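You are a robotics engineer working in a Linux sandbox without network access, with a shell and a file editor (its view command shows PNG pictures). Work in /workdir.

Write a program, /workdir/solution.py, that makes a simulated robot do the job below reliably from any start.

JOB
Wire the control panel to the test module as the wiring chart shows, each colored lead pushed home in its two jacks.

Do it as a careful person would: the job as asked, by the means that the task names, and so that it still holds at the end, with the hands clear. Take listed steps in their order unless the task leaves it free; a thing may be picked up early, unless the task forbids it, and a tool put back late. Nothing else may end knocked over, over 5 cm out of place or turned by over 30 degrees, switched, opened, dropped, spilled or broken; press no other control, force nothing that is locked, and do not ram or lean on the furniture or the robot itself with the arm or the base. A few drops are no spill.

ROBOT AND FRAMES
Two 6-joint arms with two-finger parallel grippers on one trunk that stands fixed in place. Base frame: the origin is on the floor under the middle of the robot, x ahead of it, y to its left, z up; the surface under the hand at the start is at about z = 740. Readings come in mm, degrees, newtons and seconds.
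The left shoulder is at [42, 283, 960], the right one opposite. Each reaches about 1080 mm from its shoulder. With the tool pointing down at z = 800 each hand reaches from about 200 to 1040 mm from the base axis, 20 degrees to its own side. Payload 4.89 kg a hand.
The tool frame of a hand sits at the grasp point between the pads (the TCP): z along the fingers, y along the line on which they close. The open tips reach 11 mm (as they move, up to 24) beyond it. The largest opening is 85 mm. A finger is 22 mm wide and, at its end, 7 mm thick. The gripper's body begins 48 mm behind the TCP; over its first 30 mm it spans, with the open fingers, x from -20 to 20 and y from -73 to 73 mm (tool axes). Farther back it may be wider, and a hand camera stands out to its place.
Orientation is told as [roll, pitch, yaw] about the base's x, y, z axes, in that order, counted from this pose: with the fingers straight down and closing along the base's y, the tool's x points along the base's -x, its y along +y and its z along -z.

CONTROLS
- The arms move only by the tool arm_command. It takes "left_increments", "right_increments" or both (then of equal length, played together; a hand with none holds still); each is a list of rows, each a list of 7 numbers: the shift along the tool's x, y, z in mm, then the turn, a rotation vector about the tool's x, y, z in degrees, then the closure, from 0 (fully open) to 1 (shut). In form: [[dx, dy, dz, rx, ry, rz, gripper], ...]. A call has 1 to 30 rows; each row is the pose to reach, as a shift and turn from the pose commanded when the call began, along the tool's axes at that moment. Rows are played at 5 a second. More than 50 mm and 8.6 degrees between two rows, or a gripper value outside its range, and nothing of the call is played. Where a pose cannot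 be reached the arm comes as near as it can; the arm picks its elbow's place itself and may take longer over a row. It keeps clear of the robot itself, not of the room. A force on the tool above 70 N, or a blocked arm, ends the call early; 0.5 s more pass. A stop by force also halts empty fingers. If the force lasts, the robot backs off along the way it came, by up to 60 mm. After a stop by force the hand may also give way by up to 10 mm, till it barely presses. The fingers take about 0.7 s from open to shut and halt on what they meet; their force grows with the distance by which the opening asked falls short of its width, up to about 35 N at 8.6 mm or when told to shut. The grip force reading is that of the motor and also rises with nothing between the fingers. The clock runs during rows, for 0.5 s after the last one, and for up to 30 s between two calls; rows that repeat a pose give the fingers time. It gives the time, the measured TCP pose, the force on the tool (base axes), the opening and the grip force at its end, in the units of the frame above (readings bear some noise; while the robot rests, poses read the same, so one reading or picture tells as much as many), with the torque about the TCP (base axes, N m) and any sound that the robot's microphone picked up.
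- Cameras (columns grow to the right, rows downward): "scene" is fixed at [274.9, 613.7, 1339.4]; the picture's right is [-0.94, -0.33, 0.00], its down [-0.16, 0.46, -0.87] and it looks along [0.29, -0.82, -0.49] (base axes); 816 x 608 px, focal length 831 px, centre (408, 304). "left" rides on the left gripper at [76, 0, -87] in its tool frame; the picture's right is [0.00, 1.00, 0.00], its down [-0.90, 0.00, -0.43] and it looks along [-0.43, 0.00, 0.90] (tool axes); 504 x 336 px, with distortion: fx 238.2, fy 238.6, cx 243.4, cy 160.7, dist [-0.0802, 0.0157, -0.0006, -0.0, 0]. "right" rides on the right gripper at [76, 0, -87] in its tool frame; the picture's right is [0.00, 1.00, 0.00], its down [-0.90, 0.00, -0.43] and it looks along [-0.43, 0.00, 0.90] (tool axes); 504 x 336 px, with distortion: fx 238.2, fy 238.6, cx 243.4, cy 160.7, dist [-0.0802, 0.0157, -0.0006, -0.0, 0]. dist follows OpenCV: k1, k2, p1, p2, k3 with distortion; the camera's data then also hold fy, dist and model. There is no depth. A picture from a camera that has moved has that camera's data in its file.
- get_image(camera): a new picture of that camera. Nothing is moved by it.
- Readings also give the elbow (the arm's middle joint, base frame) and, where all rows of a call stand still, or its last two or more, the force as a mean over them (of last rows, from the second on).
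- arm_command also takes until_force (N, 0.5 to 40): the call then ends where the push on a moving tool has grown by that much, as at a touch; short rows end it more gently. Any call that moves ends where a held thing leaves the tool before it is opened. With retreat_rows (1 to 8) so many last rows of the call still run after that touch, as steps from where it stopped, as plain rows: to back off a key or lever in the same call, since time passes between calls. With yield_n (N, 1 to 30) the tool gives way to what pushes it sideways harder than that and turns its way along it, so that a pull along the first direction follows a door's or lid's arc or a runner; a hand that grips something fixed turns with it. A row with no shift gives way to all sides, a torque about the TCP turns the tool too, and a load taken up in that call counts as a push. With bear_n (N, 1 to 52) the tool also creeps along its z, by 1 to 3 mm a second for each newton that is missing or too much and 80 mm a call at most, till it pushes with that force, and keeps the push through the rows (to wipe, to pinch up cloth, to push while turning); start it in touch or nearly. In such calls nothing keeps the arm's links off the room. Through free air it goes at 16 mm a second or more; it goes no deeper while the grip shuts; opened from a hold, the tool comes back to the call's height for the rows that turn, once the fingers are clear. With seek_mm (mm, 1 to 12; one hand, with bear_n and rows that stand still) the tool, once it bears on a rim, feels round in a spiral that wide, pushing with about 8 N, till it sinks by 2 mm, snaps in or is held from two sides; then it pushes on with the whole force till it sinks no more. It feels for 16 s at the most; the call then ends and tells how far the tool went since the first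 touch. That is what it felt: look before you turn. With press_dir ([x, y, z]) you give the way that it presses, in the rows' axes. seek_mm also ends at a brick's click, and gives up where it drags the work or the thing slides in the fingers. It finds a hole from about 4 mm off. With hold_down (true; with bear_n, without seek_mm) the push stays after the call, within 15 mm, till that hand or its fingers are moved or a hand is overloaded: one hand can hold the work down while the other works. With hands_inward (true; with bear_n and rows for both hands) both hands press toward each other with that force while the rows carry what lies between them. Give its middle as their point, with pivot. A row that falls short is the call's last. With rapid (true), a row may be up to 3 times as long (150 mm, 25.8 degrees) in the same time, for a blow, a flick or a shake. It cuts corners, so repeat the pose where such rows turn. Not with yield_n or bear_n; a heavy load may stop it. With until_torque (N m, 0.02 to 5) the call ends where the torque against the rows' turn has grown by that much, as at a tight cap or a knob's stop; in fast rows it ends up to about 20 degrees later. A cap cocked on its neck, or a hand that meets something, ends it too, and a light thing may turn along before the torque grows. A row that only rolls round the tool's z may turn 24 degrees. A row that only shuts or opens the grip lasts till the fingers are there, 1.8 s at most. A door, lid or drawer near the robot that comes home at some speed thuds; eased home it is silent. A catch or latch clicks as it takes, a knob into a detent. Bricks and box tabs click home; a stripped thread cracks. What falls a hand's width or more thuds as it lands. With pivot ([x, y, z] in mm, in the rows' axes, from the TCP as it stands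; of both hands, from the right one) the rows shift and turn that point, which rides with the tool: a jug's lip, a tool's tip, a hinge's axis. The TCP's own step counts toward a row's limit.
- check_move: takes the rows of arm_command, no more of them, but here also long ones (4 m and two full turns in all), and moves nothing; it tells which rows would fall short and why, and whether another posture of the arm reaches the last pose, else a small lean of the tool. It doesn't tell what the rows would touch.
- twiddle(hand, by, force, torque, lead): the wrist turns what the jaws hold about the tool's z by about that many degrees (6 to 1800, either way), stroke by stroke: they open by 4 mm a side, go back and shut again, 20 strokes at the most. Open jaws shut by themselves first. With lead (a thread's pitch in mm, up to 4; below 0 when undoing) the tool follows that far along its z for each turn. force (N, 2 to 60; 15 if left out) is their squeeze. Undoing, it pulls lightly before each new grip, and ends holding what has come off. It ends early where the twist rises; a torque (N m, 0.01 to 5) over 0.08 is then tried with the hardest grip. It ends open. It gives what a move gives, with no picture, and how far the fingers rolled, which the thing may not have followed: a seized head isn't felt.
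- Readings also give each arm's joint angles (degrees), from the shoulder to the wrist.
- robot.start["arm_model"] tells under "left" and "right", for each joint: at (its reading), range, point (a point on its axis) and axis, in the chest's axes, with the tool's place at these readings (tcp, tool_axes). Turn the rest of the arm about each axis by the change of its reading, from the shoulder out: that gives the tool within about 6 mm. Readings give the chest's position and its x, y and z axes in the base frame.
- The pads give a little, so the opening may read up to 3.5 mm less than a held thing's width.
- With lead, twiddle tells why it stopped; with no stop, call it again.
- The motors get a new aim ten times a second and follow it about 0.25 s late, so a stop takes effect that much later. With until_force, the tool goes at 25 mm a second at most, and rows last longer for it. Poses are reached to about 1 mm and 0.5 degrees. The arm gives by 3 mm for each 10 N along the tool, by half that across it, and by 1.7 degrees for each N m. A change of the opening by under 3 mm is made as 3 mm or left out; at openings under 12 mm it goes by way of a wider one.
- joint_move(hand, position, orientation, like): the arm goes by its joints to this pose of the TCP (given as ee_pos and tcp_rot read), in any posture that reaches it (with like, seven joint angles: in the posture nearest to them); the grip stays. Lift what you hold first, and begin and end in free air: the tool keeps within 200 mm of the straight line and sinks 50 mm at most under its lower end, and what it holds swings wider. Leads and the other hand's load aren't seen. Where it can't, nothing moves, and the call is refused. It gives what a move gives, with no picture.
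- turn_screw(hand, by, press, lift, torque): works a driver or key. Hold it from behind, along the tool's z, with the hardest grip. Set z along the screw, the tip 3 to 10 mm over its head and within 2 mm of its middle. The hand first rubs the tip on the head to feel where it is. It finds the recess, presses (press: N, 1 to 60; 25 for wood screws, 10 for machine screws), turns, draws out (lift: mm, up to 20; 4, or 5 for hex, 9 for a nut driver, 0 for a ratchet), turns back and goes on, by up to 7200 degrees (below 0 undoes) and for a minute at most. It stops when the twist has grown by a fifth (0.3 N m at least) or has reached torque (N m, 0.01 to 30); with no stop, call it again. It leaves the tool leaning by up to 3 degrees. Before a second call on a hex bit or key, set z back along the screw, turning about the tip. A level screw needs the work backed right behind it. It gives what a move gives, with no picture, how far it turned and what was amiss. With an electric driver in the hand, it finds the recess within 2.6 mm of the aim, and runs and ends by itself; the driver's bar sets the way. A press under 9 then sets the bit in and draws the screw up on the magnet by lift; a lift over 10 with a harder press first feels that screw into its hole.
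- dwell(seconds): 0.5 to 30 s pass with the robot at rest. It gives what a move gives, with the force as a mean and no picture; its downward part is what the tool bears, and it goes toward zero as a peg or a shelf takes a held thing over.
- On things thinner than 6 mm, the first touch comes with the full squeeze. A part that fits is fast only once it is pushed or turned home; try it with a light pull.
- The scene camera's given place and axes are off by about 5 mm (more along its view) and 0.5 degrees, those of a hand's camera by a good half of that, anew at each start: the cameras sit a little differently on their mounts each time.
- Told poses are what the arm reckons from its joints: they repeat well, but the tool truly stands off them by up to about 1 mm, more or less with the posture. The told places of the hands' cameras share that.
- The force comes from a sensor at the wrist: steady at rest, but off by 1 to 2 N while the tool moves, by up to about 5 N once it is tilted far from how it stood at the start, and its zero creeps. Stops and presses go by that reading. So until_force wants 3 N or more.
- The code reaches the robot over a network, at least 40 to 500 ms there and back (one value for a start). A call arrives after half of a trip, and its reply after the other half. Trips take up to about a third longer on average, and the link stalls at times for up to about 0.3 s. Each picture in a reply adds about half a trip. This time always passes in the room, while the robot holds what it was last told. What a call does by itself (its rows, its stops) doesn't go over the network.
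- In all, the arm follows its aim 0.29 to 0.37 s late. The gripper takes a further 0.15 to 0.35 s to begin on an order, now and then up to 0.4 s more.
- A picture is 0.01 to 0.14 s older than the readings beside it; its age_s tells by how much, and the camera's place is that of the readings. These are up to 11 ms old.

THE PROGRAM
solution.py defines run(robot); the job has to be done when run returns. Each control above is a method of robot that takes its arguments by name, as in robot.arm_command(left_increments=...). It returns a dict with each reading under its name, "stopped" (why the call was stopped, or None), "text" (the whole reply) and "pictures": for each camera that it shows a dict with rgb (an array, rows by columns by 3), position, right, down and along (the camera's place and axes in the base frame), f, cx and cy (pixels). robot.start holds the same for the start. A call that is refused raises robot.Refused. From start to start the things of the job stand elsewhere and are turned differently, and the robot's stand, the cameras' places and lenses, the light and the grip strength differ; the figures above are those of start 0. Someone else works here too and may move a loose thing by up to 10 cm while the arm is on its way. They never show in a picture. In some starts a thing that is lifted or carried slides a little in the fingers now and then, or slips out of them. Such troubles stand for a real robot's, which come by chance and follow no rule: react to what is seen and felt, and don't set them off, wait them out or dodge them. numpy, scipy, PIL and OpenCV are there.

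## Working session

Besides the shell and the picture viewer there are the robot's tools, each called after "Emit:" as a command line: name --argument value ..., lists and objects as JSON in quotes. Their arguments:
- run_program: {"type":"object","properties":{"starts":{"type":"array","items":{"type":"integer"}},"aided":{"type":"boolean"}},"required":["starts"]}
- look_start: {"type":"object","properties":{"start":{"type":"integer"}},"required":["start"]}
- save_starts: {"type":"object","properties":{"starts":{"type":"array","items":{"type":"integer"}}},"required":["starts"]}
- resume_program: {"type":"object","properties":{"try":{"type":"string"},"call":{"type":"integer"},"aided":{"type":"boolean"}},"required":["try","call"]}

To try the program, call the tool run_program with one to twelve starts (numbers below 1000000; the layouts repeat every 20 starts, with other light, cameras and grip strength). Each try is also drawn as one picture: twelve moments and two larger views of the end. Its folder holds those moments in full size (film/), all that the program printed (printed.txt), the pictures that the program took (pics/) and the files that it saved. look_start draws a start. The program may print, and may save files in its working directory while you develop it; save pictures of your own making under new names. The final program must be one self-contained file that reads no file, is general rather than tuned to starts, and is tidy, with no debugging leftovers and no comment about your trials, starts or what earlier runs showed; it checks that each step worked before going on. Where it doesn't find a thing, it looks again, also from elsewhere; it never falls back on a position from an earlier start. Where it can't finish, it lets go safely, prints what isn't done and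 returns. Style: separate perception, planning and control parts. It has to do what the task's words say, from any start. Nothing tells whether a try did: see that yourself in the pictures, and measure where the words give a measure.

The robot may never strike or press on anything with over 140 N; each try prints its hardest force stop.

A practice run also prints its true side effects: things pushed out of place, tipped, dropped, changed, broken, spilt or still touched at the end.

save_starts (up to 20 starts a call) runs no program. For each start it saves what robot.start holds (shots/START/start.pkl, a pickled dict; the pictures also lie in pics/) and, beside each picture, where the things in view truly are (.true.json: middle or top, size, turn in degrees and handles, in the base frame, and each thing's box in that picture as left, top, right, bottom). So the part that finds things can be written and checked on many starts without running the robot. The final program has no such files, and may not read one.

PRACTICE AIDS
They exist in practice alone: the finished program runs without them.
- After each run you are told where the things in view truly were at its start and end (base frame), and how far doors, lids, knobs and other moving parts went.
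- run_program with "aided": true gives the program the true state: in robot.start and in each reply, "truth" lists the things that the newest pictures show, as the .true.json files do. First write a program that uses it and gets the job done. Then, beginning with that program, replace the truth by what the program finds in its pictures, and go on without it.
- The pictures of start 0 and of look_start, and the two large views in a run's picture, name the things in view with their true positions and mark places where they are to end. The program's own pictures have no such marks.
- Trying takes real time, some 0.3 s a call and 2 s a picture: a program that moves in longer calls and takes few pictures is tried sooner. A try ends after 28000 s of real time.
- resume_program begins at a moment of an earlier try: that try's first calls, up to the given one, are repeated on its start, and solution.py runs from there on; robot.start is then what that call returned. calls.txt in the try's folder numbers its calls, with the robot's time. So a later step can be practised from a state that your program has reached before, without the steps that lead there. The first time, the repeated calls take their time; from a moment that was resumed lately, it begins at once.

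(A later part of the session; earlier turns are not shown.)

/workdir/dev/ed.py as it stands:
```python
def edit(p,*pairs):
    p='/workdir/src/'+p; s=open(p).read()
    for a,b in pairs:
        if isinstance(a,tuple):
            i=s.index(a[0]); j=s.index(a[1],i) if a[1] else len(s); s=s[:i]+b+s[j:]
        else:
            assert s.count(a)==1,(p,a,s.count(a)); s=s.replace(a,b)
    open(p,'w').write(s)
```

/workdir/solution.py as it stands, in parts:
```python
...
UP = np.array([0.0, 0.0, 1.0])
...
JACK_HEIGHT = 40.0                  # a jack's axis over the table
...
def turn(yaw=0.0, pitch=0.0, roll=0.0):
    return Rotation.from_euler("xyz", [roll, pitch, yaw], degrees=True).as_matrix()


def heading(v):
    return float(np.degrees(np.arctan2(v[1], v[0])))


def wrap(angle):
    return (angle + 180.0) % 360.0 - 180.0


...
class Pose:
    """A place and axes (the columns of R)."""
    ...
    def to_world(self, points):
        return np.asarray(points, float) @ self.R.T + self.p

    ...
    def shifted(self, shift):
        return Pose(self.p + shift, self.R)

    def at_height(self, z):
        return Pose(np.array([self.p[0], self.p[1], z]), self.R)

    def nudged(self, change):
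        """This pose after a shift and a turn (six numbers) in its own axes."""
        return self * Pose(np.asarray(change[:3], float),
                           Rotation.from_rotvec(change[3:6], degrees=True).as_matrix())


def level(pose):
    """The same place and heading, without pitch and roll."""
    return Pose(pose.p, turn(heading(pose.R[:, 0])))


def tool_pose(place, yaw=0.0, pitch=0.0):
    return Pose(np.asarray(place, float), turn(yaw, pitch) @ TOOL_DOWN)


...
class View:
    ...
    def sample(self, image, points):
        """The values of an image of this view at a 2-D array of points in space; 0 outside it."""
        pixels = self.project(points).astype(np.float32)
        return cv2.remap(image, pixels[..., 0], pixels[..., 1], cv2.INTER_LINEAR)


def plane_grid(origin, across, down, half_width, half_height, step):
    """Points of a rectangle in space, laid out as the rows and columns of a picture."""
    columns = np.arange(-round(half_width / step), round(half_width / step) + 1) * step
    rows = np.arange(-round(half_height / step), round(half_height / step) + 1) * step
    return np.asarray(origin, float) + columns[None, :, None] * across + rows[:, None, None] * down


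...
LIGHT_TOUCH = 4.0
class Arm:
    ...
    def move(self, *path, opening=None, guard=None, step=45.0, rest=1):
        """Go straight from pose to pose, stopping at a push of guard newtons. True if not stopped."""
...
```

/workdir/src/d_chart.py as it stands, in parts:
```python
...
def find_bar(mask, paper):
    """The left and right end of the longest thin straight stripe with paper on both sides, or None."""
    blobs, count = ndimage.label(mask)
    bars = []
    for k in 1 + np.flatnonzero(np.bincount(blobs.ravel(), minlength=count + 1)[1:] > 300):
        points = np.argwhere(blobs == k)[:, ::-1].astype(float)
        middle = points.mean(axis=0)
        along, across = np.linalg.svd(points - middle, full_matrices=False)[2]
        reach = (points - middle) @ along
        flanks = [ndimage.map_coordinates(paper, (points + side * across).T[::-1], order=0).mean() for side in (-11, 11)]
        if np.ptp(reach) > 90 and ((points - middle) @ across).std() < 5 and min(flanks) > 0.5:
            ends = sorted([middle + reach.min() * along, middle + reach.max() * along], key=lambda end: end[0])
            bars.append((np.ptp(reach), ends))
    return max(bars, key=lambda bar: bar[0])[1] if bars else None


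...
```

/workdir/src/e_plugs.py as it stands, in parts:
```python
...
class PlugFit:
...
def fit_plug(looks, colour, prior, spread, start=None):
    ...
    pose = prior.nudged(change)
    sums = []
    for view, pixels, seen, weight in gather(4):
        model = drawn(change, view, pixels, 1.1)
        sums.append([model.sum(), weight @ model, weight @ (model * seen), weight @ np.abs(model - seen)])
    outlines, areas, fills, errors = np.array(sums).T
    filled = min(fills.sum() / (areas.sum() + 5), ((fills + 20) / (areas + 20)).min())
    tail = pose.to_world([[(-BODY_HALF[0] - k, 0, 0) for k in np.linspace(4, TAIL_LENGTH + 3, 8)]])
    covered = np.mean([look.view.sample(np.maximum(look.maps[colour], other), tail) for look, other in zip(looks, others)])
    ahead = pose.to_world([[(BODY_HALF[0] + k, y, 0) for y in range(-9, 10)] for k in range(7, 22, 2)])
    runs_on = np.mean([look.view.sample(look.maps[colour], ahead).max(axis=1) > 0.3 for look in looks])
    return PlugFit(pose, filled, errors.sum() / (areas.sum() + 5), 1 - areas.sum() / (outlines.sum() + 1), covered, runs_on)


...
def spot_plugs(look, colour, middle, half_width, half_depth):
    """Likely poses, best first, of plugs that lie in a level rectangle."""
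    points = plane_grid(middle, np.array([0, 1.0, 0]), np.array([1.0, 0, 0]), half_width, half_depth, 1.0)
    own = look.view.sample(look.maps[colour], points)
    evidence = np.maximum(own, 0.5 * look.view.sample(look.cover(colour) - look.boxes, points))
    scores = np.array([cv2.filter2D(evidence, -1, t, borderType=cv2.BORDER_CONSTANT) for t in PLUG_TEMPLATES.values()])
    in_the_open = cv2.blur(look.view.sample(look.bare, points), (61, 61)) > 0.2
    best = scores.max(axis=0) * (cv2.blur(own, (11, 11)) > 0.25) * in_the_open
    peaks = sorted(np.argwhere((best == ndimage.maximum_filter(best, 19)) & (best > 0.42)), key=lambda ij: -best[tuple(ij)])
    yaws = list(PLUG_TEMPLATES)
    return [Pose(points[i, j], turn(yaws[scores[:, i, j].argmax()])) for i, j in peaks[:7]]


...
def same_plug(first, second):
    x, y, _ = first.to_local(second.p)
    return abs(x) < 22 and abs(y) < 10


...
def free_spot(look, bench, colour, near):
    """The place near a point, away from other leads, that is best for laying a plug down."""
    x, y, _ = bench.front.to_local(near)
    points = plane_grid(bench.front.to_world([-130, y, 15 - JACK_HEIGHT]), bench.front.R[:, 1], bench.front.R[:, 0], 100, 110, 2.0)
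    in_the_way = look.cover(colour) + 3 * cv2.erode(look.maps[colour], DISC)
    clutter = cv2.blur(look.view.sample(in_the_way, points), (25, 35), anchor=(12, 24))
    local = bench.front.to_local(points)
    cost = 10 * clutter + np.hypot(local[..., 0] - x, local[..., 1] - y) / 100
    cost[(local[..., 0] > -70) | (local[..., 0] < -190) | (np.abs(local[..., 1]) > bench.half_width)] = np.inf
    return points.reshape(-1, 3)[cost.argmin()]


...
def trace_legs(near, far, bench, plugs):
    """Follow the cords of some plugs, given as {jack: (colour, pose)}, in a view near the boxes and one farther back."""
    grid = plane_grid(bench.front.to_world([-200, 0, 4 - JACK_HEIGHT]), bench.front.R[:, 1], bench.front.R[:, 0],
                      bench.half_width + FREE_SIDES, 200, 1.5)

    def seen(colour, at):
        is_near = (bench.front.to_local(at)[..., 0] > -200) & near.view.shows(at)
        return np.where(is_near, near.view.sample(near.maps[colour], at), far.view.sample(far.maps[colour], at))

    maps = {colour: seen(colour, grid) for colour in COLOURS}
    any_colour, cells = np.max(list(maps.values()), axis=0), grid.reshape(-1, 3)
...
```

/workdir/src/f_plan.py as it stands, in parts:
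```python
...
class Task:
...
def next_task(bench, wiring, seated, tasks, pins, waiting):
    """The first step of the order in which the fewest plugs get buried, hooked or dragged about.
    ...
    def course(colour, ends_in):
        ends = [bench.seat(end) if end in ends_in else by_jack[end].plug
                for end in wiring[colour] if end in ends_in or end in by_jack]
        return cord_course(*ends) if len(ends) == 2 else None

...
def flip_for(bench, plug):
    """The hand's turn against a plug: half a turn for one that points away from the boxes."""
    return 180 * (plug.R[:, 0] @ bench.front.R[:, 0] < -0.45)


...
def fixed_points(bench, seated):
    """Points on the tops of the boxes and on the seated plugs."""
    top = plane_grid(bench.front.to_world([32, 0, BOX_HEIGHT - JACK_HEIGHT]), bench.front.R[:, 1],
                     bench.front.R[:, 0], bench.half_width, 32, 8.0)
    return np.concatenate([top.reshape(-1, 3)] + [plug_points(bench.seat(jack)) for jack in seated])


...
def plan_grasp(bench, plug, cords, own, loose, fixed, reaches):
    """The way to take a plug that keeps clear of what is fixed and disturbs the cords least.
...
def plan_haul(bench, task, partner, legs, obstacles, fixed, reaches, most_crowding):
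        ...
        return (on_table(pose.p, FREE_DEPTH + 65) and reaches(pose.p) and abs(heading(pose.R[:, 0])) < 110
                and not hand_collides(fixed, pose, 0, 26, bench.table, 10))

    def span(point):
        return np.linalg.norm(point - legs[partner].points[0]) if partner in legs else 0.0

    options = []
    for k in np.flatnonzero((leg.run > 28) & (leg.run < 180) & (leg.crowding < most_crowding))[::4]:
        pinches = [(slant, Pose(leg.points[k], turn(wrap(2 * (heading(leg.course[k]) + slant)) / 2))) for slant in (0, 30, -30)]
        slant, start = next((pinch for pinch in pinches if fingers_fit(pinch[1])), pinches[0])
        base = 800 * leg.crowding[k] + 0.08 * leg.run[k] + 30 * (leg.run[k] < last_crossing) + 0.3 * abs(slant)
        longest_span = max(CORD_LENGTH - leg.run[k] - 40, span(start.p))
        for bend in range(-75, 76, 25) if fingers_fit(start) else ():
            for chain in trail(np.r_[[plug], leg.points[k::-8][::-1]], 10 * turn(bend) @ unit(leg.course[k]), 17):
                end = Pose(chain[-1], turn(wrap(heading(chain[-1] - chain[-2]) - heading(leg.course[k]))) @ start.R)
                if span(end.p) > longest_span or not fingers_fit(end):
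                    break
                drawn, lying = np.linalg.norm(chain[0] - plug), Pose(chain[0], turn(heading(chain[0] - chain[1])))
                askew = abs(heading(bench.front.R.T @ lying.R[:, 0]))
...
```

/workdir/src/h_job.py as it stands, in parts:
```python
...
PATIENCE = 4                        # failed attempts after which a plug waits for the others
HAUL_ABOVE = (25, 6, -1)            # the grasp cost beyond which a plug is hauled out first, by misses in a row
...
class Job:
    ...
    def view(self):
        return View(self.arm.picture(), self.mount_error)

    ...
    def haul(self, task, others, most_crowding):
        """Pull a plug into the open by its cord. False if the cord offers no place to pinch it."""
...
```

```bash
cd /workdir && sed -n 990,1494p solution.py
```

```text
class Arm:
    """Moves one hand to poses in the base frame and keeps its latest readings."""

    def __init__(self, robot, side):
        self.robot, self.side = robot, side
        self.reply = robot.start
        self.closure = max(0.0, 1.0 - self.opening / FULL_OPENING)
        self.sounds = ""
        self.axis = np.add(robot.start["chest position"], robot.start["arm_model"][side]["point"][0])

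    @property
    def pose(self):
        roll, pitch, yaw = self.reply[self.side + "_tcp_rot"]
        return Pose(np.array(self.reply[self.side + "_ee_pos"], float), turn(yaw, pitch, roll) @ TOOL_DOWN)

    @property
    def opening(self):
        return self.reply[self.side + "_grip_width"]

    @property
    def force(self):
        return np.array(self.reply[self.side + "_contact_force"], float)

    def shortfall(self, place):
        """The shift that brings a place within reach."""
        away = (place - self.axis) * [1, 1, 0]
        return -unit(away) * max(0.0, np.linalg.norm(away) - ARM_REACH)

    def reaches(self, place):
        return not self.shortfall(place).any()

    def picture(self):
        return self.robot.get_image(camera=self.side)["pictures"][self.side]

    def move(self, *path, opening=None, guard=None, step=45.0, rest=1):
        """Go straight from pose to pose, stopping at a push of guard newtons. True if not stopped."""
        if opening is not None:
            self.closure = 1.0 - opening / FULL_OPENING
        poses = []
        for start, end in zip((self.pose,) + path, path):
            leg = start.inverse() * end
            twist = Rotation.from_matrix(leg.R).as_rotvec(degrees=True)
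            count = int(np.ceil(max(np.linalg.norm(leg.p) / step, np.linalg.norm(twist) / 7.0, 1.0)))
            poses += [start.nudged(np.r_[leg.p, twist] * k / count) for k in range(1, count + 1)]
        poses += [path[-1] if path else self.pose] * rest
        options = {"until_force": guard} if guard else {}
        return all(self.play(poses[k:k + 30], **options) for k in range(0, len(poses), 30))

    def play(self, poses, **options):
        changes = [self.pose.inverse() * pose for pose in poses]
        return self.command([np.r_[c.p, Rotation.from_matrix(c.R).as_rotvec(degrees=True)] for c in changes], **options)

    def command(self, changes, **options):
        rows = [np.round(np.r_[change, self.closure], 4).tolist() for change in changes]
        try:
            self.reply = self.robot.arm_command(**{self.side + "_increments": rows}, **options)
        except self.robot.Refused as refusal:
            print("A move was refused:", refusal)
            return False
        self.sounds += str(self.reply.get("heard") or "")
        return not self.reply["stopped"]

    def grip(self, opening):
        self.move(opening=opening, rest=3)

    def press(self, point, force, turns=np.zeros((10, 3)), **options):
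        """Push along the x axis of a pose, given in the tool's frame, while turning about it; then relax."""
        changes = np.c_[np.zeros_like(turns), turns @ point.R.T]
        if self.command(changes, bear_n=force, press_dir=point.R[:, 0].tolist(), pivot=point.p.tolist(), **options):
            self.move(self.pose.shifted(ARM_GIVE * self.force))

    def ease_off(self, unloaded):
        """Give way to a cord that pulls on the hand; unloaded is the force that was read without it."""
        pull = (self.force - unloaded) * [1, 1, 0]
        if np.linalg.norm(pull) > 0.8:
            self.move(self.pose.shifted(8 * unit(pull)), guard=LIGHT_TOUCH)

    def rise(self, height):
        """Go straight up without dragging a cord along."""
        unloaded = self.force if np.linalg.norm(self.force) < 2 else np.zeros(3)
        for guard in (LIGHT_TOUCH,) * 4 + (None,):
            if self.pose.p[2] > height - 2 or self.move(self.pose.at_height(height), guard=guard):
                return
            self.ease_off(unloaded)


# ----------------------------------------------------------------------------------------------
# Control: the job
# ----------------------------------------------------------------------------------------------
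CLEAR_HEIGHT = 112.0                # the TCP over the table where the fingers clear the boxes
CARRY_HEIGHT = 60.0                 # a carried plug over the table
RELEASE_OPENING = 26.0
OVERVIEWS = ([-140, 0, 215], [-220, -130, 190], [-220, 130, 190], [-70, -150, 170], [-70, 130, 170], [-270, 0, 200])
FAR_VIEW = [-335, 0, 215]
HOME_GAP = 2.5                      # the most that a plug may seem to stand out of its jack
PATIENCE = 4                        # failed attempts after which a plug waits for the others
HAUL_ABOVE = (25, 6, -1)            # the grasp cost beyond which a plug is hauled out first, by misses in a row
MOST_ATTEMPTS = 50
PARKING_PLACE = [420, 520, 1080]    # for the left hand


class Setback(Exception):
    """A step didn't work."""


class Detour(Setback):
    """Something else had to be done first."""


FAILURES = (Setback, ValueError, cv2.error)     # the last two come from pictures that can't be evaluated


@dataclass
class Record:
    """How it has gone so far with the plug of one jack."""
    attempts: int = 0
    misses: int = 0         # failed attempts since something was done about them
    hauls: int = 0
    repairs: int = 0


class Job:
    def __init__(self, robot):
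        self.arm, self.idle_arm = Arm(robot, "right"), Arm(robot, "left")
        self.mount_error = np.zeros(6)
        self.bench = self.wiring = self.overview = self.legs = self.pins = None
        self.seated, self.faulty = set(), set()
        self.records = [Record() for _ in range(8)]
        self.just_pressed = None
        self.mirages = []           # (colour, pose) of what looked like a plug only from afar
        self.held = None            # (colour, pose in the tool's frame) of the plug in the hand
        self.lifted_from = None     # the tool's pose before it lifted that plug

    # --- moving and looking ---
    def go(self, *path, **options):
        if not self.arm.move(*path, **options):
            raise Setback("the arm was stopped on its way")

    def travel(self, pose, opening=None):
        """Go to a pose by way of a height at which the fingers clear the boxes."""
        clear = (self.bench.table if self.bench else NOMINAL_TABLE) + CLEAR_HEIGHT
        if self.arm.pose.p[2] < clear - 12:
            self.arm.rise(clear)
        path = [pose] if pose.p[2] >= clear else [pose.at_height(clear), pose]
        yaws = [heading(-tool.R[:, 0]) for tool in (self.arm.pose, pose)]
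        if abs(yaws[0] - yaws[1]) > 150:
            path.insert(0, tool_pose((self.arm.pose.p + path[0].p) / 2, np.mean(yaws)))
        self.go(*path, opening=opening, rest=2)

    def view(self):
        return View(self.arm.picture(), self.mount_error)

    def look(self):
        return LeadView(self.view(), self.bench)

    def colour_of(self, jack):
        return next(colour for colour, jacks in self.wiring.items() if jack in jacks)

    def seated_ends(self, colour):
        return [jack for jack in self.wiring[colour] if jack in self.seated]

    # --- the survey ---
    def measure_jacks(self):
        """Find the jacks from afar, then measure them closely. Returns the close views."""
        for place in ([490, 0, 960], [520, -90, 950], [520, 90, 950], [430, 0, 980], [560, 0, 980]):
            self.travel(tool_pose(place, 0, -40), FULL_OPENING)
            rows = find_jack_rows(self.view())
            if rows is None:
                continue
            pictures = []
            for row in rows:
                face = Pose(row.mean(axis=0), face_axes(row))
                for offset, yaw, pitch in (([-30, 25, 95], -25, -5), ([-36, 0, 60], 0, -40), ([-35, -25, 85], 25, -20)):
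                    self.go(face * tool_pose(offset, yaw, pitch), rest=2)
                    pictures.append(self.arm.picture())
            if calibration := calibrate(pictures, rows):
                self.bench, self.mount_error = Bench(calibration[0]), calibration[1]
                return [View(picture, self.mount_error) for picture in pictures]
        raise Setback("the jacks weren't found")

    def survey(self):
        views = self.measure_jacks()
        labels = [jack_label(views, jack) for jack in self.bench.jacks]
        front = self.bench.front
        self.travel(front * tool_pose(OVERVIEWS[0], 0, -8))
        self.bench.tint = table_colour(self.view(), front)
        for offset, pitch in (([20, 0, 235], -57), ([-10, 0, 220], -62), ([0, 60, 240], -55), ([0, -60, 240], -55)):
            self.travel(front * tool_pose(offset, 0, pitch))
            self.wiring = read_chart(self.view(), self.bench.tint, front, labels)
            if self.wiring:
                return
        raise Setback("the chart couldn't be read")

    def find_tasks(self):
        """The loose plugs with their jacks, looking from more places while one is missing or in doubt."""
        free = {colour: [jack for jack in jacks if jack not in self.seated] for colour, jacks in self.wiring.items()}
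        found = {colour: [] for colour in COLOURS}

        def doubt(colour, fit):
            return fit.doubt + 0.3 * sum(c == colour and same_plug(fit.pose, pose) for c, pose in self.mirages)

        for offset in OVERVIEWS:
            wanted = [c for c in COLOURS if sum(doubt(c, fit) < 0.3 for fit in found[c]) < len(free[c])]
            if not wanted:
                break
            self.travel(self.bench.front * tool_pose(offset, 0, -8), FULL_OPENING)
            look = self.look()
            if offset is OVERVIEWS[0]:
                self.overview = look
            for colour in wanted:
                fits = found[colour] + find_plugs(look, self.bench, colour, self.seated_ends(colour))
                fits.sort(key=lambda fit: doubt(colour, fit))
                found[colour] = [fit for k, fit in enumerate(fits) if not any(same_plug(f.pose, fit.pose) for f in fits[:k])]
        plugs = {colour: [fit.pose for fit in found[colour][:len(free[colour])]] for colour in COLOURS}
        return [task for colour in COLOURS for task in assign_jacks(self.bench, colour, plugs[colour], free[colour])]

    def trace_cords(self, tasks):
        """See how the cords run, and which lies on which."""
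        self.travel(self.bench.front * tool_pose(FAR_VIEW, 0, -8))
        plugs = {jack: (self.colour_of(jack), self.bench.seat(jack)) for jack in self.seated}
        plugs.update({task.jack: (task.colour, task.plug) for task in tasks})
        self.legs = trace_legs(self.overview, self.look(), self.bench, plugs)
        self.pins = find_pins(self.legs, self.wiring)

    # --- taking a plug ---
    def examine(self, task):
        """Three close views of a plug; they give the task the plug's exact pose."""
        looks, plug, front = [], task.plug, self.bench.front
        side = self.bench.half_width + FREE_SIDES
        for offset, opening in (([58, 45, 118], 60), ([18, -45, 118], 60), ([-10, 0, 104], 40)):
            pose = level(plug).at_height(self.bench.table).nudged([0, 0, 0, 0, 0, flip_for(self.bench, plug)]) * tool_pose(offset)
            place = front.to_world(np.clip(front.to_local(pose.p), [-np.inf, -side, 0], [0, side, np.inf]))
            self.travel(Pose(place + self.arm.shortfall(place), pose.R), opening)
            looks.append(self.look())
            refound = refind_plug(looks, self.bench, task.colour, plug, self.seated_ends(task.colour))
            plug = refound or plug
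        if refound is None:
            self.mirages.append((task.colour, task.plug))
            raise Setback("the plug isn't where it was seen")
        task.plug = plug
        return looks

    def haul(self, task, others, most_crowding):
        """Pull a plug into the open by its cord. False if the cord offers no place to pinch it."""
        record = self.records[task.jack]
        if task.jack not in self.legs or record.hauls >= 7:
            return False
        partner = sum(self.wiring[task.colour]) - task.jack
        obstacles = [plug_points(other.plug) for other in others] + [np.empty((0, 3))]
        obstacles += [leg.points[leg.run < (120 if jack == partner else np.inf)] for jack, leg in self.legs.items() if jack != task.jack]
        plan = plan_haul(self.bench, task, partner, self.legs, np.concatenate(obstacles)[::2],
                         fixed_points(self.bench, self.seated), self.arm.reaches, most_crowding)
        if plan is None:
            return False
        record.hauls += 1
        start, end = (pose.at_height(self.bench.table + TIP_REACH + 0.7) * tool_pose(np.zeros(3)) for pose in plan)
        self.travel(start.at_height(self.bench.table + CLEAR_HEIGHT), 24)
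        unloaded = self.arm.force
        self.arm.move(start, guard=LIGHT_TOUCH, step=10)
        self.arm.grip(0)
        if self.arm.opening < CORD_RADIUS / 2:
            raise Setback("the fingers missed the cord")
        if not self.arm.move(start.shifted(8 * UP), end.shifted(12 * UP), end.shifted(4 * UP), guard=LIGHT_TOUCH, step=10):
            self.arm.ease_off(unloaded)
        return True

    def choose_grasp(self, task, others, looks):
        """A grasp and the retreat before lifting. A plug that is buried or hooked is freed first."""
        neighbours = [fit_plug(looks, other.colour, other.plug, CLOSE_SPREAD).pose for other in others
                      if np.linalg.norm(other.plug.p - task.plug.p) < 90 and not same_plug(task.plug, other.plug)]
        loose = np.concatenate([np.empty((0, 3))] + [plug_points(plug) for plug in neighbours])
        cords, colours = map_cords(looks, self.bench, task.colour, task.plug)
        own, record = colours == task.colour, self.records[task.jack]
        grasp = plan_grasp(self.bench, task.plug, cords, own, loose, fixed_points(self.bench, self.seated), self.arm.reaches)
        retreat = retreat_before_lift(task.plug, task.colour, cords, own, grasp)
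        hooked = is_hooked(self.bench, self.wiring, self.seated, task, self.legs, self.pins)
        stuck = grasp.cost > 150 or record.misses >= 3
        if (hooked or grasp.cost > HAUL_ABOVE[min(record.misses, 2)]) and self.haul(task, others, 0.07 if stuck else 0.025):
            raise Detour("the plug had to be hauled into the open first")
        hindrance = worst_hindrance(self.bench, self.wiring, self.seated, task, cords, colours)
        if stuck and hindrance is not None:
            self.records[hindrance].attempts = (record.attempts // PATIENCE + 2) * PATIENCE
            self.unplug(hindrance)
            raise Detour("another plug had to come out first")
        if grasp.cost == np.inf:
            raise Setback("the plug can't be reached")
        return grasp, retreat

    def take(self, task, others):
        """Grip the plug's body and lift it."""
        grasp, retreat = self.choose_grasp(task, others, self.examine(task))
        plug, flip = task.plug, flip_for(self.bench, task.plug)
        lane = level(plug).at_height(grasp.tips + TIP_REACH)

        def at(place, rise=0.0):
            return lane * tool_pose([place, 0, rise], flip)

        self.travel(at(grasp.landing, 78), grasp.opening)
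        unloaded = self.arm.force
        if not self.arm.move(at(grasp.landing), guard=LIGHT_TOUCH, step=10):
            if self.arm.pose.p[2] - TIP_REACH > plug.p[2] + 0.5:
                raise Setback("the fingers came down on something")
            lane = lane.at_height(self.arm.pose.p[2] + 1.0)
        if grasp.landing != grasp.place:
            self.arm.move(at(grasp.place + 5 * np.sign(grasp.place - grasp.landing)), guard=LIGHT_TOUCH, step=10)
            self.arm.move(at(grasp.place), guard=LIGHT_TOUCH, step=10)
        self.arm.grip(0)
        if not self.holds_body():
            if self.arm.opening < 2 * BODY_HALF[1]:
                self.mirages.append((task.colour, plug))
            raise Setback("the fingers don't hold the plug alone")
        self.held = task.colour, plug_in_hand(self.bench, self.arm.pose, plug, flip)
        if not self.arm.move(self.arm.pose.shifted(UP - retreat * lane.R[:, 0]), guard=LIGHT_TOUCH, step=10):
            self.arm.ease_off(unloaded)
        if grasp.cost > 3:
            self.check_hold()
        self.lifted_from = self.arm.pose
        self.move_plug((self.arm.pose * self.held[1]).at_height(self.bench.table + CARRY_HEIGHT))
        if flip or not -12 < -np.degrees(np.arcsin(plug.R[2, 0])) < 25:
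            raise Detour("the plug had to be laid straight first")

    def holds_body(self):
        return abs(self.arm.opening - 2 * BODY_HALF[1]) < 1.8

    def check_hold(self):
        """See that the plug sits in the fingers about as it was taken, and allow for a small slide."""
        colour, in_hand = self.held
        expected = self.arm.pose * in_hand
        fit = fit_plug([self.look()], colour, expected, HELD_SPREAD)
        slide = expected.to_local(fit.pose.p)[0]
        in_hand = in_hand.nudged([slide * (abs(slide) > 3), 0, 0, 0, 0, 0])
        place = -in_hand.p[0] * np.sign(in_hand.R[0, 0])
        if not (self.holds_body() and fit.sound and -15 < place < 0.5):
            raise Setback("the plug has slid in the fingers")
        self.held = colour, in_hand

    def move_plug(self, *path):
        """Carry the held plug through some poses. If a cord goes taut, take it back to where it lay."""
        unloaded = self.arm.force
        if self.arm.move(*(pose * self.held[1].inverse() for pose in path), guard=5.0, step=15):
            return
        self.arm.ease_off(unloaded)
        if self.holds_body():
            way_back = [self.arm.pose, self.lifted_from] * (np.linalg.norm((self.arm.pose.p - self.lifted_from.p)[:2]) > 15)
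            high = self.lifted_from.p[2] + CARRY_HEIGHT - BODY_HALF[2]
            self.arm.move(*(pose.at_height(high) for pose in way_back), self.lifted_from, guard=5.0, step=15)
        raise Setback("the plug was held back or lost on its way")

    # --- putting it in ---
    def insert(self, jack):
        """Carry the held plug to a jack, feel its pin into the hole and push it home, rocking it if it jams."""
        self.move_plug(self.bench.seat(jack, 66).at_height(self.bench.table + CARRY_HEIGHT))
        self.check_hold()
        colour, in_hand = self.held
        pin, seat = PIN_LENGTH[colour], functools.partial(self.bench.seat, jack)
        rear, tip = in_hand.to_world([-5, 0, 0]), in_hand.nudged([BODY_HALF[0] + pin, 0, 0, 0, 0, 0])

        def gap():
            return -seat().to_local((self.arm.pose * in_hand).p)[0]

        self.move_plug(seat(pin + 9).at_height(self.bench.table + CARRY_HEIGHT), seat(pin + 9))
        self.move_plug(seat(pin + 5))
        self.arm.sounds = ""
        self.arm.move(seat(-4) * in_hand.inverse(), guard=LIGHT_TOUCH, step=1.5)
        self.arm.press(in_hand, 25, seek_mm=5)
        for force, swing in ((22, 3), (28, 6)):
            if "snap" not in self.arm.sounds and gap() < pin - 1.5 and self.holds_body():
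                offset = seat().to_local(self.arm.pose.to_world(rear))
                self.arm.press(tip, force, rocking(offset, np.linalg.norm(tip.p - rear), swing))
        astray = np.linalg.norm((self.arm.pose * in_hand).p - seat().p)
        if not self.holds_body() or ("snap" not in self.arm.sounds and astray > 2.5):
            self.withdraw(jack)
            raise Setback("the plug didn't go home")
        self.held = None
        self.seated.add(jack)
        self.arm.grip(RELEASE_OPENING)

    def withdraw(self, jack):
        """Pull the held plug out of a jack, and lift it."""
        outward = -self.bench.jacks[jack].R[:, 0]
        self.arm.move(self.arm.pose.shifted(20 * outward), guard=35, step=4)
        self.arm.move(self.arm.pose.shifted(20 * outward), guard=LIGHT_TOUCH, step=10)
        self.arm.rise(self.arm.pose.p[2] + CARRY_HEIGHT - JACK_HEIGHT)

    # --- plugs that are in ---
    def grip_seated(self, jack):
        """Grip the plug in a jack. True if there is one."""
        tool = self.bench.seat(jack) * tool_pose([-9, 0, TIP_REACH - 4])
        self.travel(tool.at_height(self.bench.table + CLEAR_HEIGHT), RELEASE_OPENING)
        self.arm.move(tool, guard=LIGHT_TOUCH, step=10)
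        if self.arm.pose.p[2] > tool.p[2] + 7:
            raise Setback("a cord keeps the fingers from a seated plug")
        self.arm.grip(0)
        if self.arm.opening < 9:
            self.seated.remove(jack)
        return jack in self.seated

    def press_again(self, jack):
        if self.grip_seated(jack):
            self.arm.press(self.arm.pose.inverse() * self.bench.seat(jack), 25, yield_n=2)
        self.arm.grip(RELEASE_OPENING)

    def unplug(self, jack):
        if self.grip_seated(jack):
            self.held = self.colour_of(jack), self.arm.pose.inverse() * self.bench.seat(jack)
            self.seated.remove(jack)
            self.withdraw(jack)
        self.let_go()

    def not_home(self):
        """The jacks whose plugs are seen to be gone, or to stand out, from wherever they can be seen."""
        unsure, faulty = set(self.seated), set()
        for side in (0, -80, 80):
            if not unsure:
                break
            self.travel(self.bench.front * tool_pose([59, side, 135], 0, 8), FULL_OPENING)
            look = self.look()
            gaps = {jack: seat_gap(look, self.bench, self.colour_of(jack), jack) for jack in unsure}
            unsure -= {jack for jack, gap in gaps.items() if gap is not None and gap < HOME_GAP}
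            faulty |= {jack for jack, gap in gaps.items() if gap is not None}
        return faulty & unsure

    def repair(self, jack):
        """Push a plug in again; if that didn't help, a cord is pinched behind it and it has to come out."""
        self.records[jack].repairs += 1
        if jack == self.just_pressed:
            self.just_pressed = None
            self.unplug(jack)
        else:
            self.just_pressed = jack
            self.press_again(jack)

    def let_go(self):
        """Lay down the plug that the fingers hold, open them and lift the hand."""
        if self.held and self.arm.opening > 6:
            colour, in_hand = self.held
            plug = self.arm.pose * in_hand
            if plug.p[2] > self.bench.table + 25:
                askew = heading(self.bench.front.R.T @ plug.R[:, 0])
                yaw = np.clip(heading(-self.arm.pose.R[:, 0]) - askew, -110, 110)
                tool = tool_pose(free_spot(self.overview, self.bench, colour, plug.p), yaw).at_height(self.arm.pose.p[2])
                self.arm.move(tool, guard=LIGHT_TOUCH, step=15)
                self.arm.move(self.arm.pose.at_height(self.bench.table + TIP_REACH + 3), guard=LIGHT_TOUCH, step=10)
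        self.held = None
        if self.arm.closure == 1.0:
            self.arm.grip(max(self.arm.opening, 10.0) + 10.0)
        self.arm.rise((self.bench.table if self.bench else NOMINAL_TABLE) + CLEAR_HEIGHT)

    # --- the whole ---
    def wire_next(self):
        tasks = self.find_tasks()
        if not tasks:
            raise Setback("no loose plug was found")
        self.trace_cords(tasks)
        task = next_task(self.bench, self.wiring, self.seated, tasks, self.pins, [record.attempts // PATIENCE for record in self.records])
        try:
            self.take(task, [other for other in tasks if other is not task])
            self.insert(task.jack)
        except Setback as setback:
            record = self.records[task.jack]
            record.attempts += 1
            record.misses = 0 if isinstance(setback, Detour) else record.misses + 1
            raise

    def wire(self):
        """Put in plug after plug, seeing each time that those before are still home."""
        for _ in range(MOST_ATTEMPTS):
            try:
                self.faulty = self.not_home()
                if mendable := [jack for jack in self.faulty if self.records[jack].repairs < 7]:
                    self.repair(mendable[0])
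                elif len(self.seated) < 8:
                    self.just_pressed = None
                    self.wire_next()
                else:
                    return
            except FAILURES as failure:
                print("Setback:", failure)
                self.let_go()

    def stand_back(self):
        self.let_go()
        self.arm.move(self.bench.front * tool_pose(OVERVIEWS[0]))

    def report(self):
        left_over = [self.colour_of(jack) for jack in range(8) if jack not in self.seated - self.faulty]
        if left_over:
            print("Not done: these plugs aren't home:", ", ".join(left_over))
        else:
            print("All four leads are plugged in as the chart shows.")


def run(robot):
    job = Job(robot)
    job.idle_arm.move(tool_pose(PARKING_PLACE))
    try:
        job.survey()
    except FAILURES as failure:
        print("Not done: nothing is wired;", failure)
        return
    job.wire()
    job.stand_back()
    job.report()
```

```bash
cd /workdir && cp solution.py /tmp/before.py && cd dev && python - <<'P'
from ed import edit
edit('d_chart.py',
("""        flanks = [ndimage.map_coordinates(paper, (points + side * across).T[::-1], order=0).mean() for side in (-11, 11)]
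""","""        flanks = [ndimage.map_coordinates(paper, (points + side * across).T[::-1], order=0).mean()
                  for side in (-11, 11)]
"""))
edit('e_plugs.py',
("""    covered = np.mean([look.view.sample(np.maximum(look.maps[colour], other), tail) for look, other in zip(looks, others)])
""","""    covered = np.mean([look.view.sample(np.maximum(look.maps[colour], other), tail)
                       for look, other in zip(looks, others)])
"""),
("""    return PlugFit(pose, filled, errors.sum() / (areas.sum() + 5), 1 - areas.sum() / (outlines.sum() + 1), covered, runs_on)
""","""    hidden = 1 - areas.sum() / (outlines.sum() + 1)
    return PlugFit(pose, filled, errors.sum() / (areas.sum() + 5), hidden, covered, runs_on)
"""),
("""    peaks = sorted(np.argwhere((best == ndimage.maximum_filter(best, 19)) & (best > 0.42)), key=lambda ij: -best[tuple(ij)])
""","""    peaks = sorted(np.argwhere((best == ndimage.maximum_filter(best, 19)) & (best > 0.42)),
                   key=lambda ij: -best[tuple(ij)])
"""),
("""    points = plane_grid(bench.front.to_world([-130, y, 15 - JACK_HEIGHT]), bench.front.R[:, 1], bench.front.R[:, 0], 100, 110, 2.0)
""","""    points = plane_grid(bench.front.to_world([-130, y, 15 - JACK_HEIGHT]), bench.front.R[:, 1], bench.front.R[:, 0],
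                        100, 110, 2.0)
"""),
('''    """Follow the cords of some plugs, given as {jack: (colour, pose)}, in a view near the boxes and one farther back."""
''','''    """Follow the cords of plugs, given as {jack: (colour, pose)}, in a view near the boxes and one farther back."""
'''))
edit('f_plan.py',
("""        pinches = [(slant, Pose(leg.points[k], turn(wrap(2 * (heading(leg.course[k]) + slant)) / 2))) for slant in (0, 30, -30)]
""","""        pinches = [(slant, Pose(leg.points[k], turn(wrap(2 * (heading(leg.course[k]) + slant)) / 2)))
                   for slant in (0, 30, -30)]
"""))
edit('h_job.py',
("""                found[colour] = [fit for k, fit in enumerate(fits) if not any(same_plug(f.pose, fit.pose) for f in fits[:k])]
""","""                found[colour] = [fit for k, fit in enumerate(fits)
                                 if not any(same_plug(better.pose, fit.pose) for better in fits[:k])]
"""),
("""            pose = level(plug).at_height(self.bench.table).nudged([0, 0, 0, 0, 0, flip_for(self.bench, plug)]) * tool_pose(offset)
""","""            lane = level(plug).at_height(self.bench.table).nudged([0, 0, 0, 0, 0, flip_for(self.bench, plug)])
            pose = lane * tool_pose(offset)
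"""),
("""        obstacles += [leg.points[leg.run < (120 if jack == partner else np.inf)] for jack, leg in self.legs.items() if jack != task.jack]
""","""        obstacles += [leg.points[leg.run < (120 if jack == partner else np.inf)]
                      for jack, leg in self.legs.items() if jack != task.jack]
"""),
("""        if not self.arm.move(start.shifted(8 * UP), end.shifted(12 * UP), end.shifted(4 * UP), guard=LIGHT_TOUCH, step=10):
""","""        path = start.shifted(8 * UP), end.shifted(12 * UP), end.shifted(4 * UP)
        if not self.arm.move(*path, guard=LIGHT_TOUCH, step=10):
"""),
("""        grasp = plan_grasp(self.bench, task.plug, cords, own, loose, fixed_points(self.bench, self.seated), self.arm.reaches)
""","""        fixed = fixed_points(self.bench, self.seated)
        grasp = plan_grasp(self.bench, task.plug, cords, own, loose, fixed, self.arm.reaches)
"""),
("""        if (hooked or grasp.cost > HAUL_ABOVE[min(record.misses, 2)]) and self.haul(task, others, 0.07 if stuck else 0.025):
""","""        buried = grasp.cost > HAUL_ABOVE[min(record.misses, 2)]
        if (hooked or buried) and self.haul(task, others, 0.07 if stuck else 0.025):
"""),
("""            way_back = [self.arm.pose, self.lifted_from] * (np.linalg.norm((self.arm.pose.p - self.lifted_from.p)[:2]) > 15)
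""","""            gone = np.linalg.norm((self.arm.pose.p - self.lifted_from.p)[:2])
            way_back = [self.arm.pose, self.lifted_from] if gone > 15 else []
"""),
("""                tool = tool_pose(free_spot(self.overview, self.bench, colour, plug.p), yaw).at_height(self.arm.pose.p[2])
                self.arm.move(tool, guard=LIGHT_TOUCH, step=15)
""","""                spot = tool_pose(free_spot(self.overview, self.bench, colour, plug.p), yaw)
                self.arm.move(spot.at_height(self.arm.pose.p[2]), guard=LIGHT_TOUCH, step=15)
"""),
("""        task = next_task(self.bench, self.wiring, self.seated, tasks, self.pins, [record.attempts // PATIENCE for record in self.records])
""","""        waiting = [record.attempts // PATIENCE for record in self.records]
        task = next_task(self.bench, self.wiring, self.seated, tasks, self.pins, waiting)
"""))
P
cd .. && sh dev/final.sh && diff /tmp/before.py solution.py | head -120; grep -n "DEV" src/*.py | wc -l
```

```text
once: ['__mul__', '__post_init__'] []
long: [] lines 1508
303c303,304
<         flanks = [ndimage.map_coordinates(paper, (points + side * across).T[::-1], order=0).mean() for side in (-11, 11)]
---
>         flanks = [ndimage.map_coordinates(paper, (points + side * across).T[::-1], order=0).mean()
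>                   for side in (-11, 11)]
486c487,488
<     covered = np.mean([look.view.sample(np.maximum(look.maps[colour], other), tail) for look, other in zip(looks, others)])
---
>     covered = np.mean([look.view.sample(np.maximum(look.maps[colour], other), tail)
>                        for look, other in zip(looks, others)])
489c491,492
<     return PlugFit(pose, filled, errors.sum() / (areas.sum() + 5), 1 - areas.sum() / (outlines.sum() + 1), covered, runs_on)
---
>     hidden = 1 - areas.sum() / (outlines.sum() + 1)
>     return PlugFit(pose, filled, errors.sum() / (areas.sum() + 5), hidden, covered, runs_on)
513c516,517
<     peaks = sorted(np.argwhere((best == ndimage.maximum_filter(best, 19)) & (best > 0.42)), key=lambda ij: -best[tuple(ij)])
---
>     peaks = sorted(np.argwhere((best == ndimage.maximum_filter(best, 19)) & (best > 0.42)),
>                    key=lambda ij: -best[tuple(ij)])
590c594,595
<     points = plane_grid(bench.front.to_world([-130, y, 15 - JACK_HEIGHT]), bench.front.R[:, 1], bench.front.R[:, 0], 100, 110, 2.0)
---
>     points = plane_grid(bench.front.to_world([-130, y, 15 - JACK_HEIGHT]), bench.front.R[:, 1], bench.front.R[:, 0],
>                         100, 110, 2.0)
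665c670
<     """Follow the cords of some plugs, given as {jack: (colour, pose)}, in a view near the boxes and one farther back."""
---
>     """Follow the cords of plugs, given as {jack: (colour, pose)}, in a view near the boxes and one farther back."""
933c938,939
<         pinches = [(slant, Pose(leg.points[k], turn(wrap(2 * (heading(leg.course[k]) + slant)) / 2))) for slant in (0, 30, -30)]
---
>         pinches = [(slant, Pose(leg.points[k], turn(wrap(2 * (heading(leg.course[k]) + slant)) / 2)))
>                    for slant in (0, 30, -30)]
1204c1210,1211
<                 found[colour] = [fit for k, fit in enumerate(fits) if not any(same_plug(f.pose, fit.pose) for f in fits[:k])]
---
>                 found[colour] = [fit for k, fit in enumerate(fits)
>                                  if not any(same_plug(better.pose, fit.pose) for better in fits[:k])]
1222c1229,1230
<             pose = level(plug).at_height(self.bench.table).nudged([0, 0, 0, 0, 0, flip_for(self.bench, plug)]) * tool_pose(offset)
---
>             lane = level(plug).at_height(self.bench.table).nudged([0, 0, 0, 0, 0, flip_for(self.bench, plug)])
>             pose = lane * tool_pose(offset)
1241c1249,1250
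<         obstacles += [leg.points[leg.run < (120 if jack == partner else np.inf)] for jack, leg in self.legs.items() if jack != task.jack]
---
>         obstacles += [leg.points[leg.run < (120 if jack == partner else np.inf)]
>                       for jack, leg in self.legs.items() if jack != task.jack]
1254c1263,1264
<         if not self.arm.move(start.shifted(8 * UP), end.shifted(12 * UP), end.shifted(4 * UP), guard=LIGHT_TOUCH, step=10):
---
>         path = start.shifted(8 * UP), end.shifted(12 * UP), end.shifted(4 * UP)
>         if not self.arm.move(*path, guard=LIGHT_TOUCH, step=10):
1265c1275,1276
<         grasp = plan_grasp(self.bench, task.plug, cords, own, loose, fixed_points(self.bench, self.seated), self.arm.reaches)
---
>         fixed = fixed_points(self.bench, self.seated)
>         grasp = plan_grasp(self.bench, task.plug, cords, own, loose, fixed, self.arm.reaches)
1269c1280,1281
<         if (hooked or grasp.cost > HAUL_ABOVE[min(record.misses, 2)]) and self.haul(task, others, 0.07 if stuck else 0.025):
---
>         buried = grasp.cost > HAUL_ABOVE[min(record.misses, 2)]
>         if (hooked or buried) and self.haul(task, others, 0.07 if stuck else 0.025):
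1335c1347,1348
<             way_back = [self.arm.pose, self.lifted_from] * (np.linalg.norm((self.arm.pose.p - self.lifted_from.p)[:2]) > 15)
---
>             gone = np.linalg.norm((self.arm.pose.p - self.lifted_from.p)[:2])
>             way_back = [self.arm.pose, self.lifted_from] if gone > 15 else []
1432,1433c1445,1446
<                 tool = tool_pose(free_spot(self.overview, self.bench, colour, plug.p), yaw).at_height(self.arm.pose.p[2])
<                 self.arm.move(tool, guard=LIGHT_TOUCH, step=15)
---
>                 spot = tool_pose(free_spot(self.overview, self.bench, colour, plug.p), yaw)
>                 self.arm.move(spot.at_height(self.arm.pose.p[2]), guard=LIGHT_TOUCH, step=15)
1446c1459,1460
<         task = next_task(self.bench, self.wiring, self.seated, tasks, self.pins, [record.attempts // PATIENCE for record in self.records])
---
>         waiting = [record.attempts // PATIENCE for record in self.records]
>         task = next_task(self.bench, self.wiring, self.seated, tasks, self.pins, waiting)
25
```

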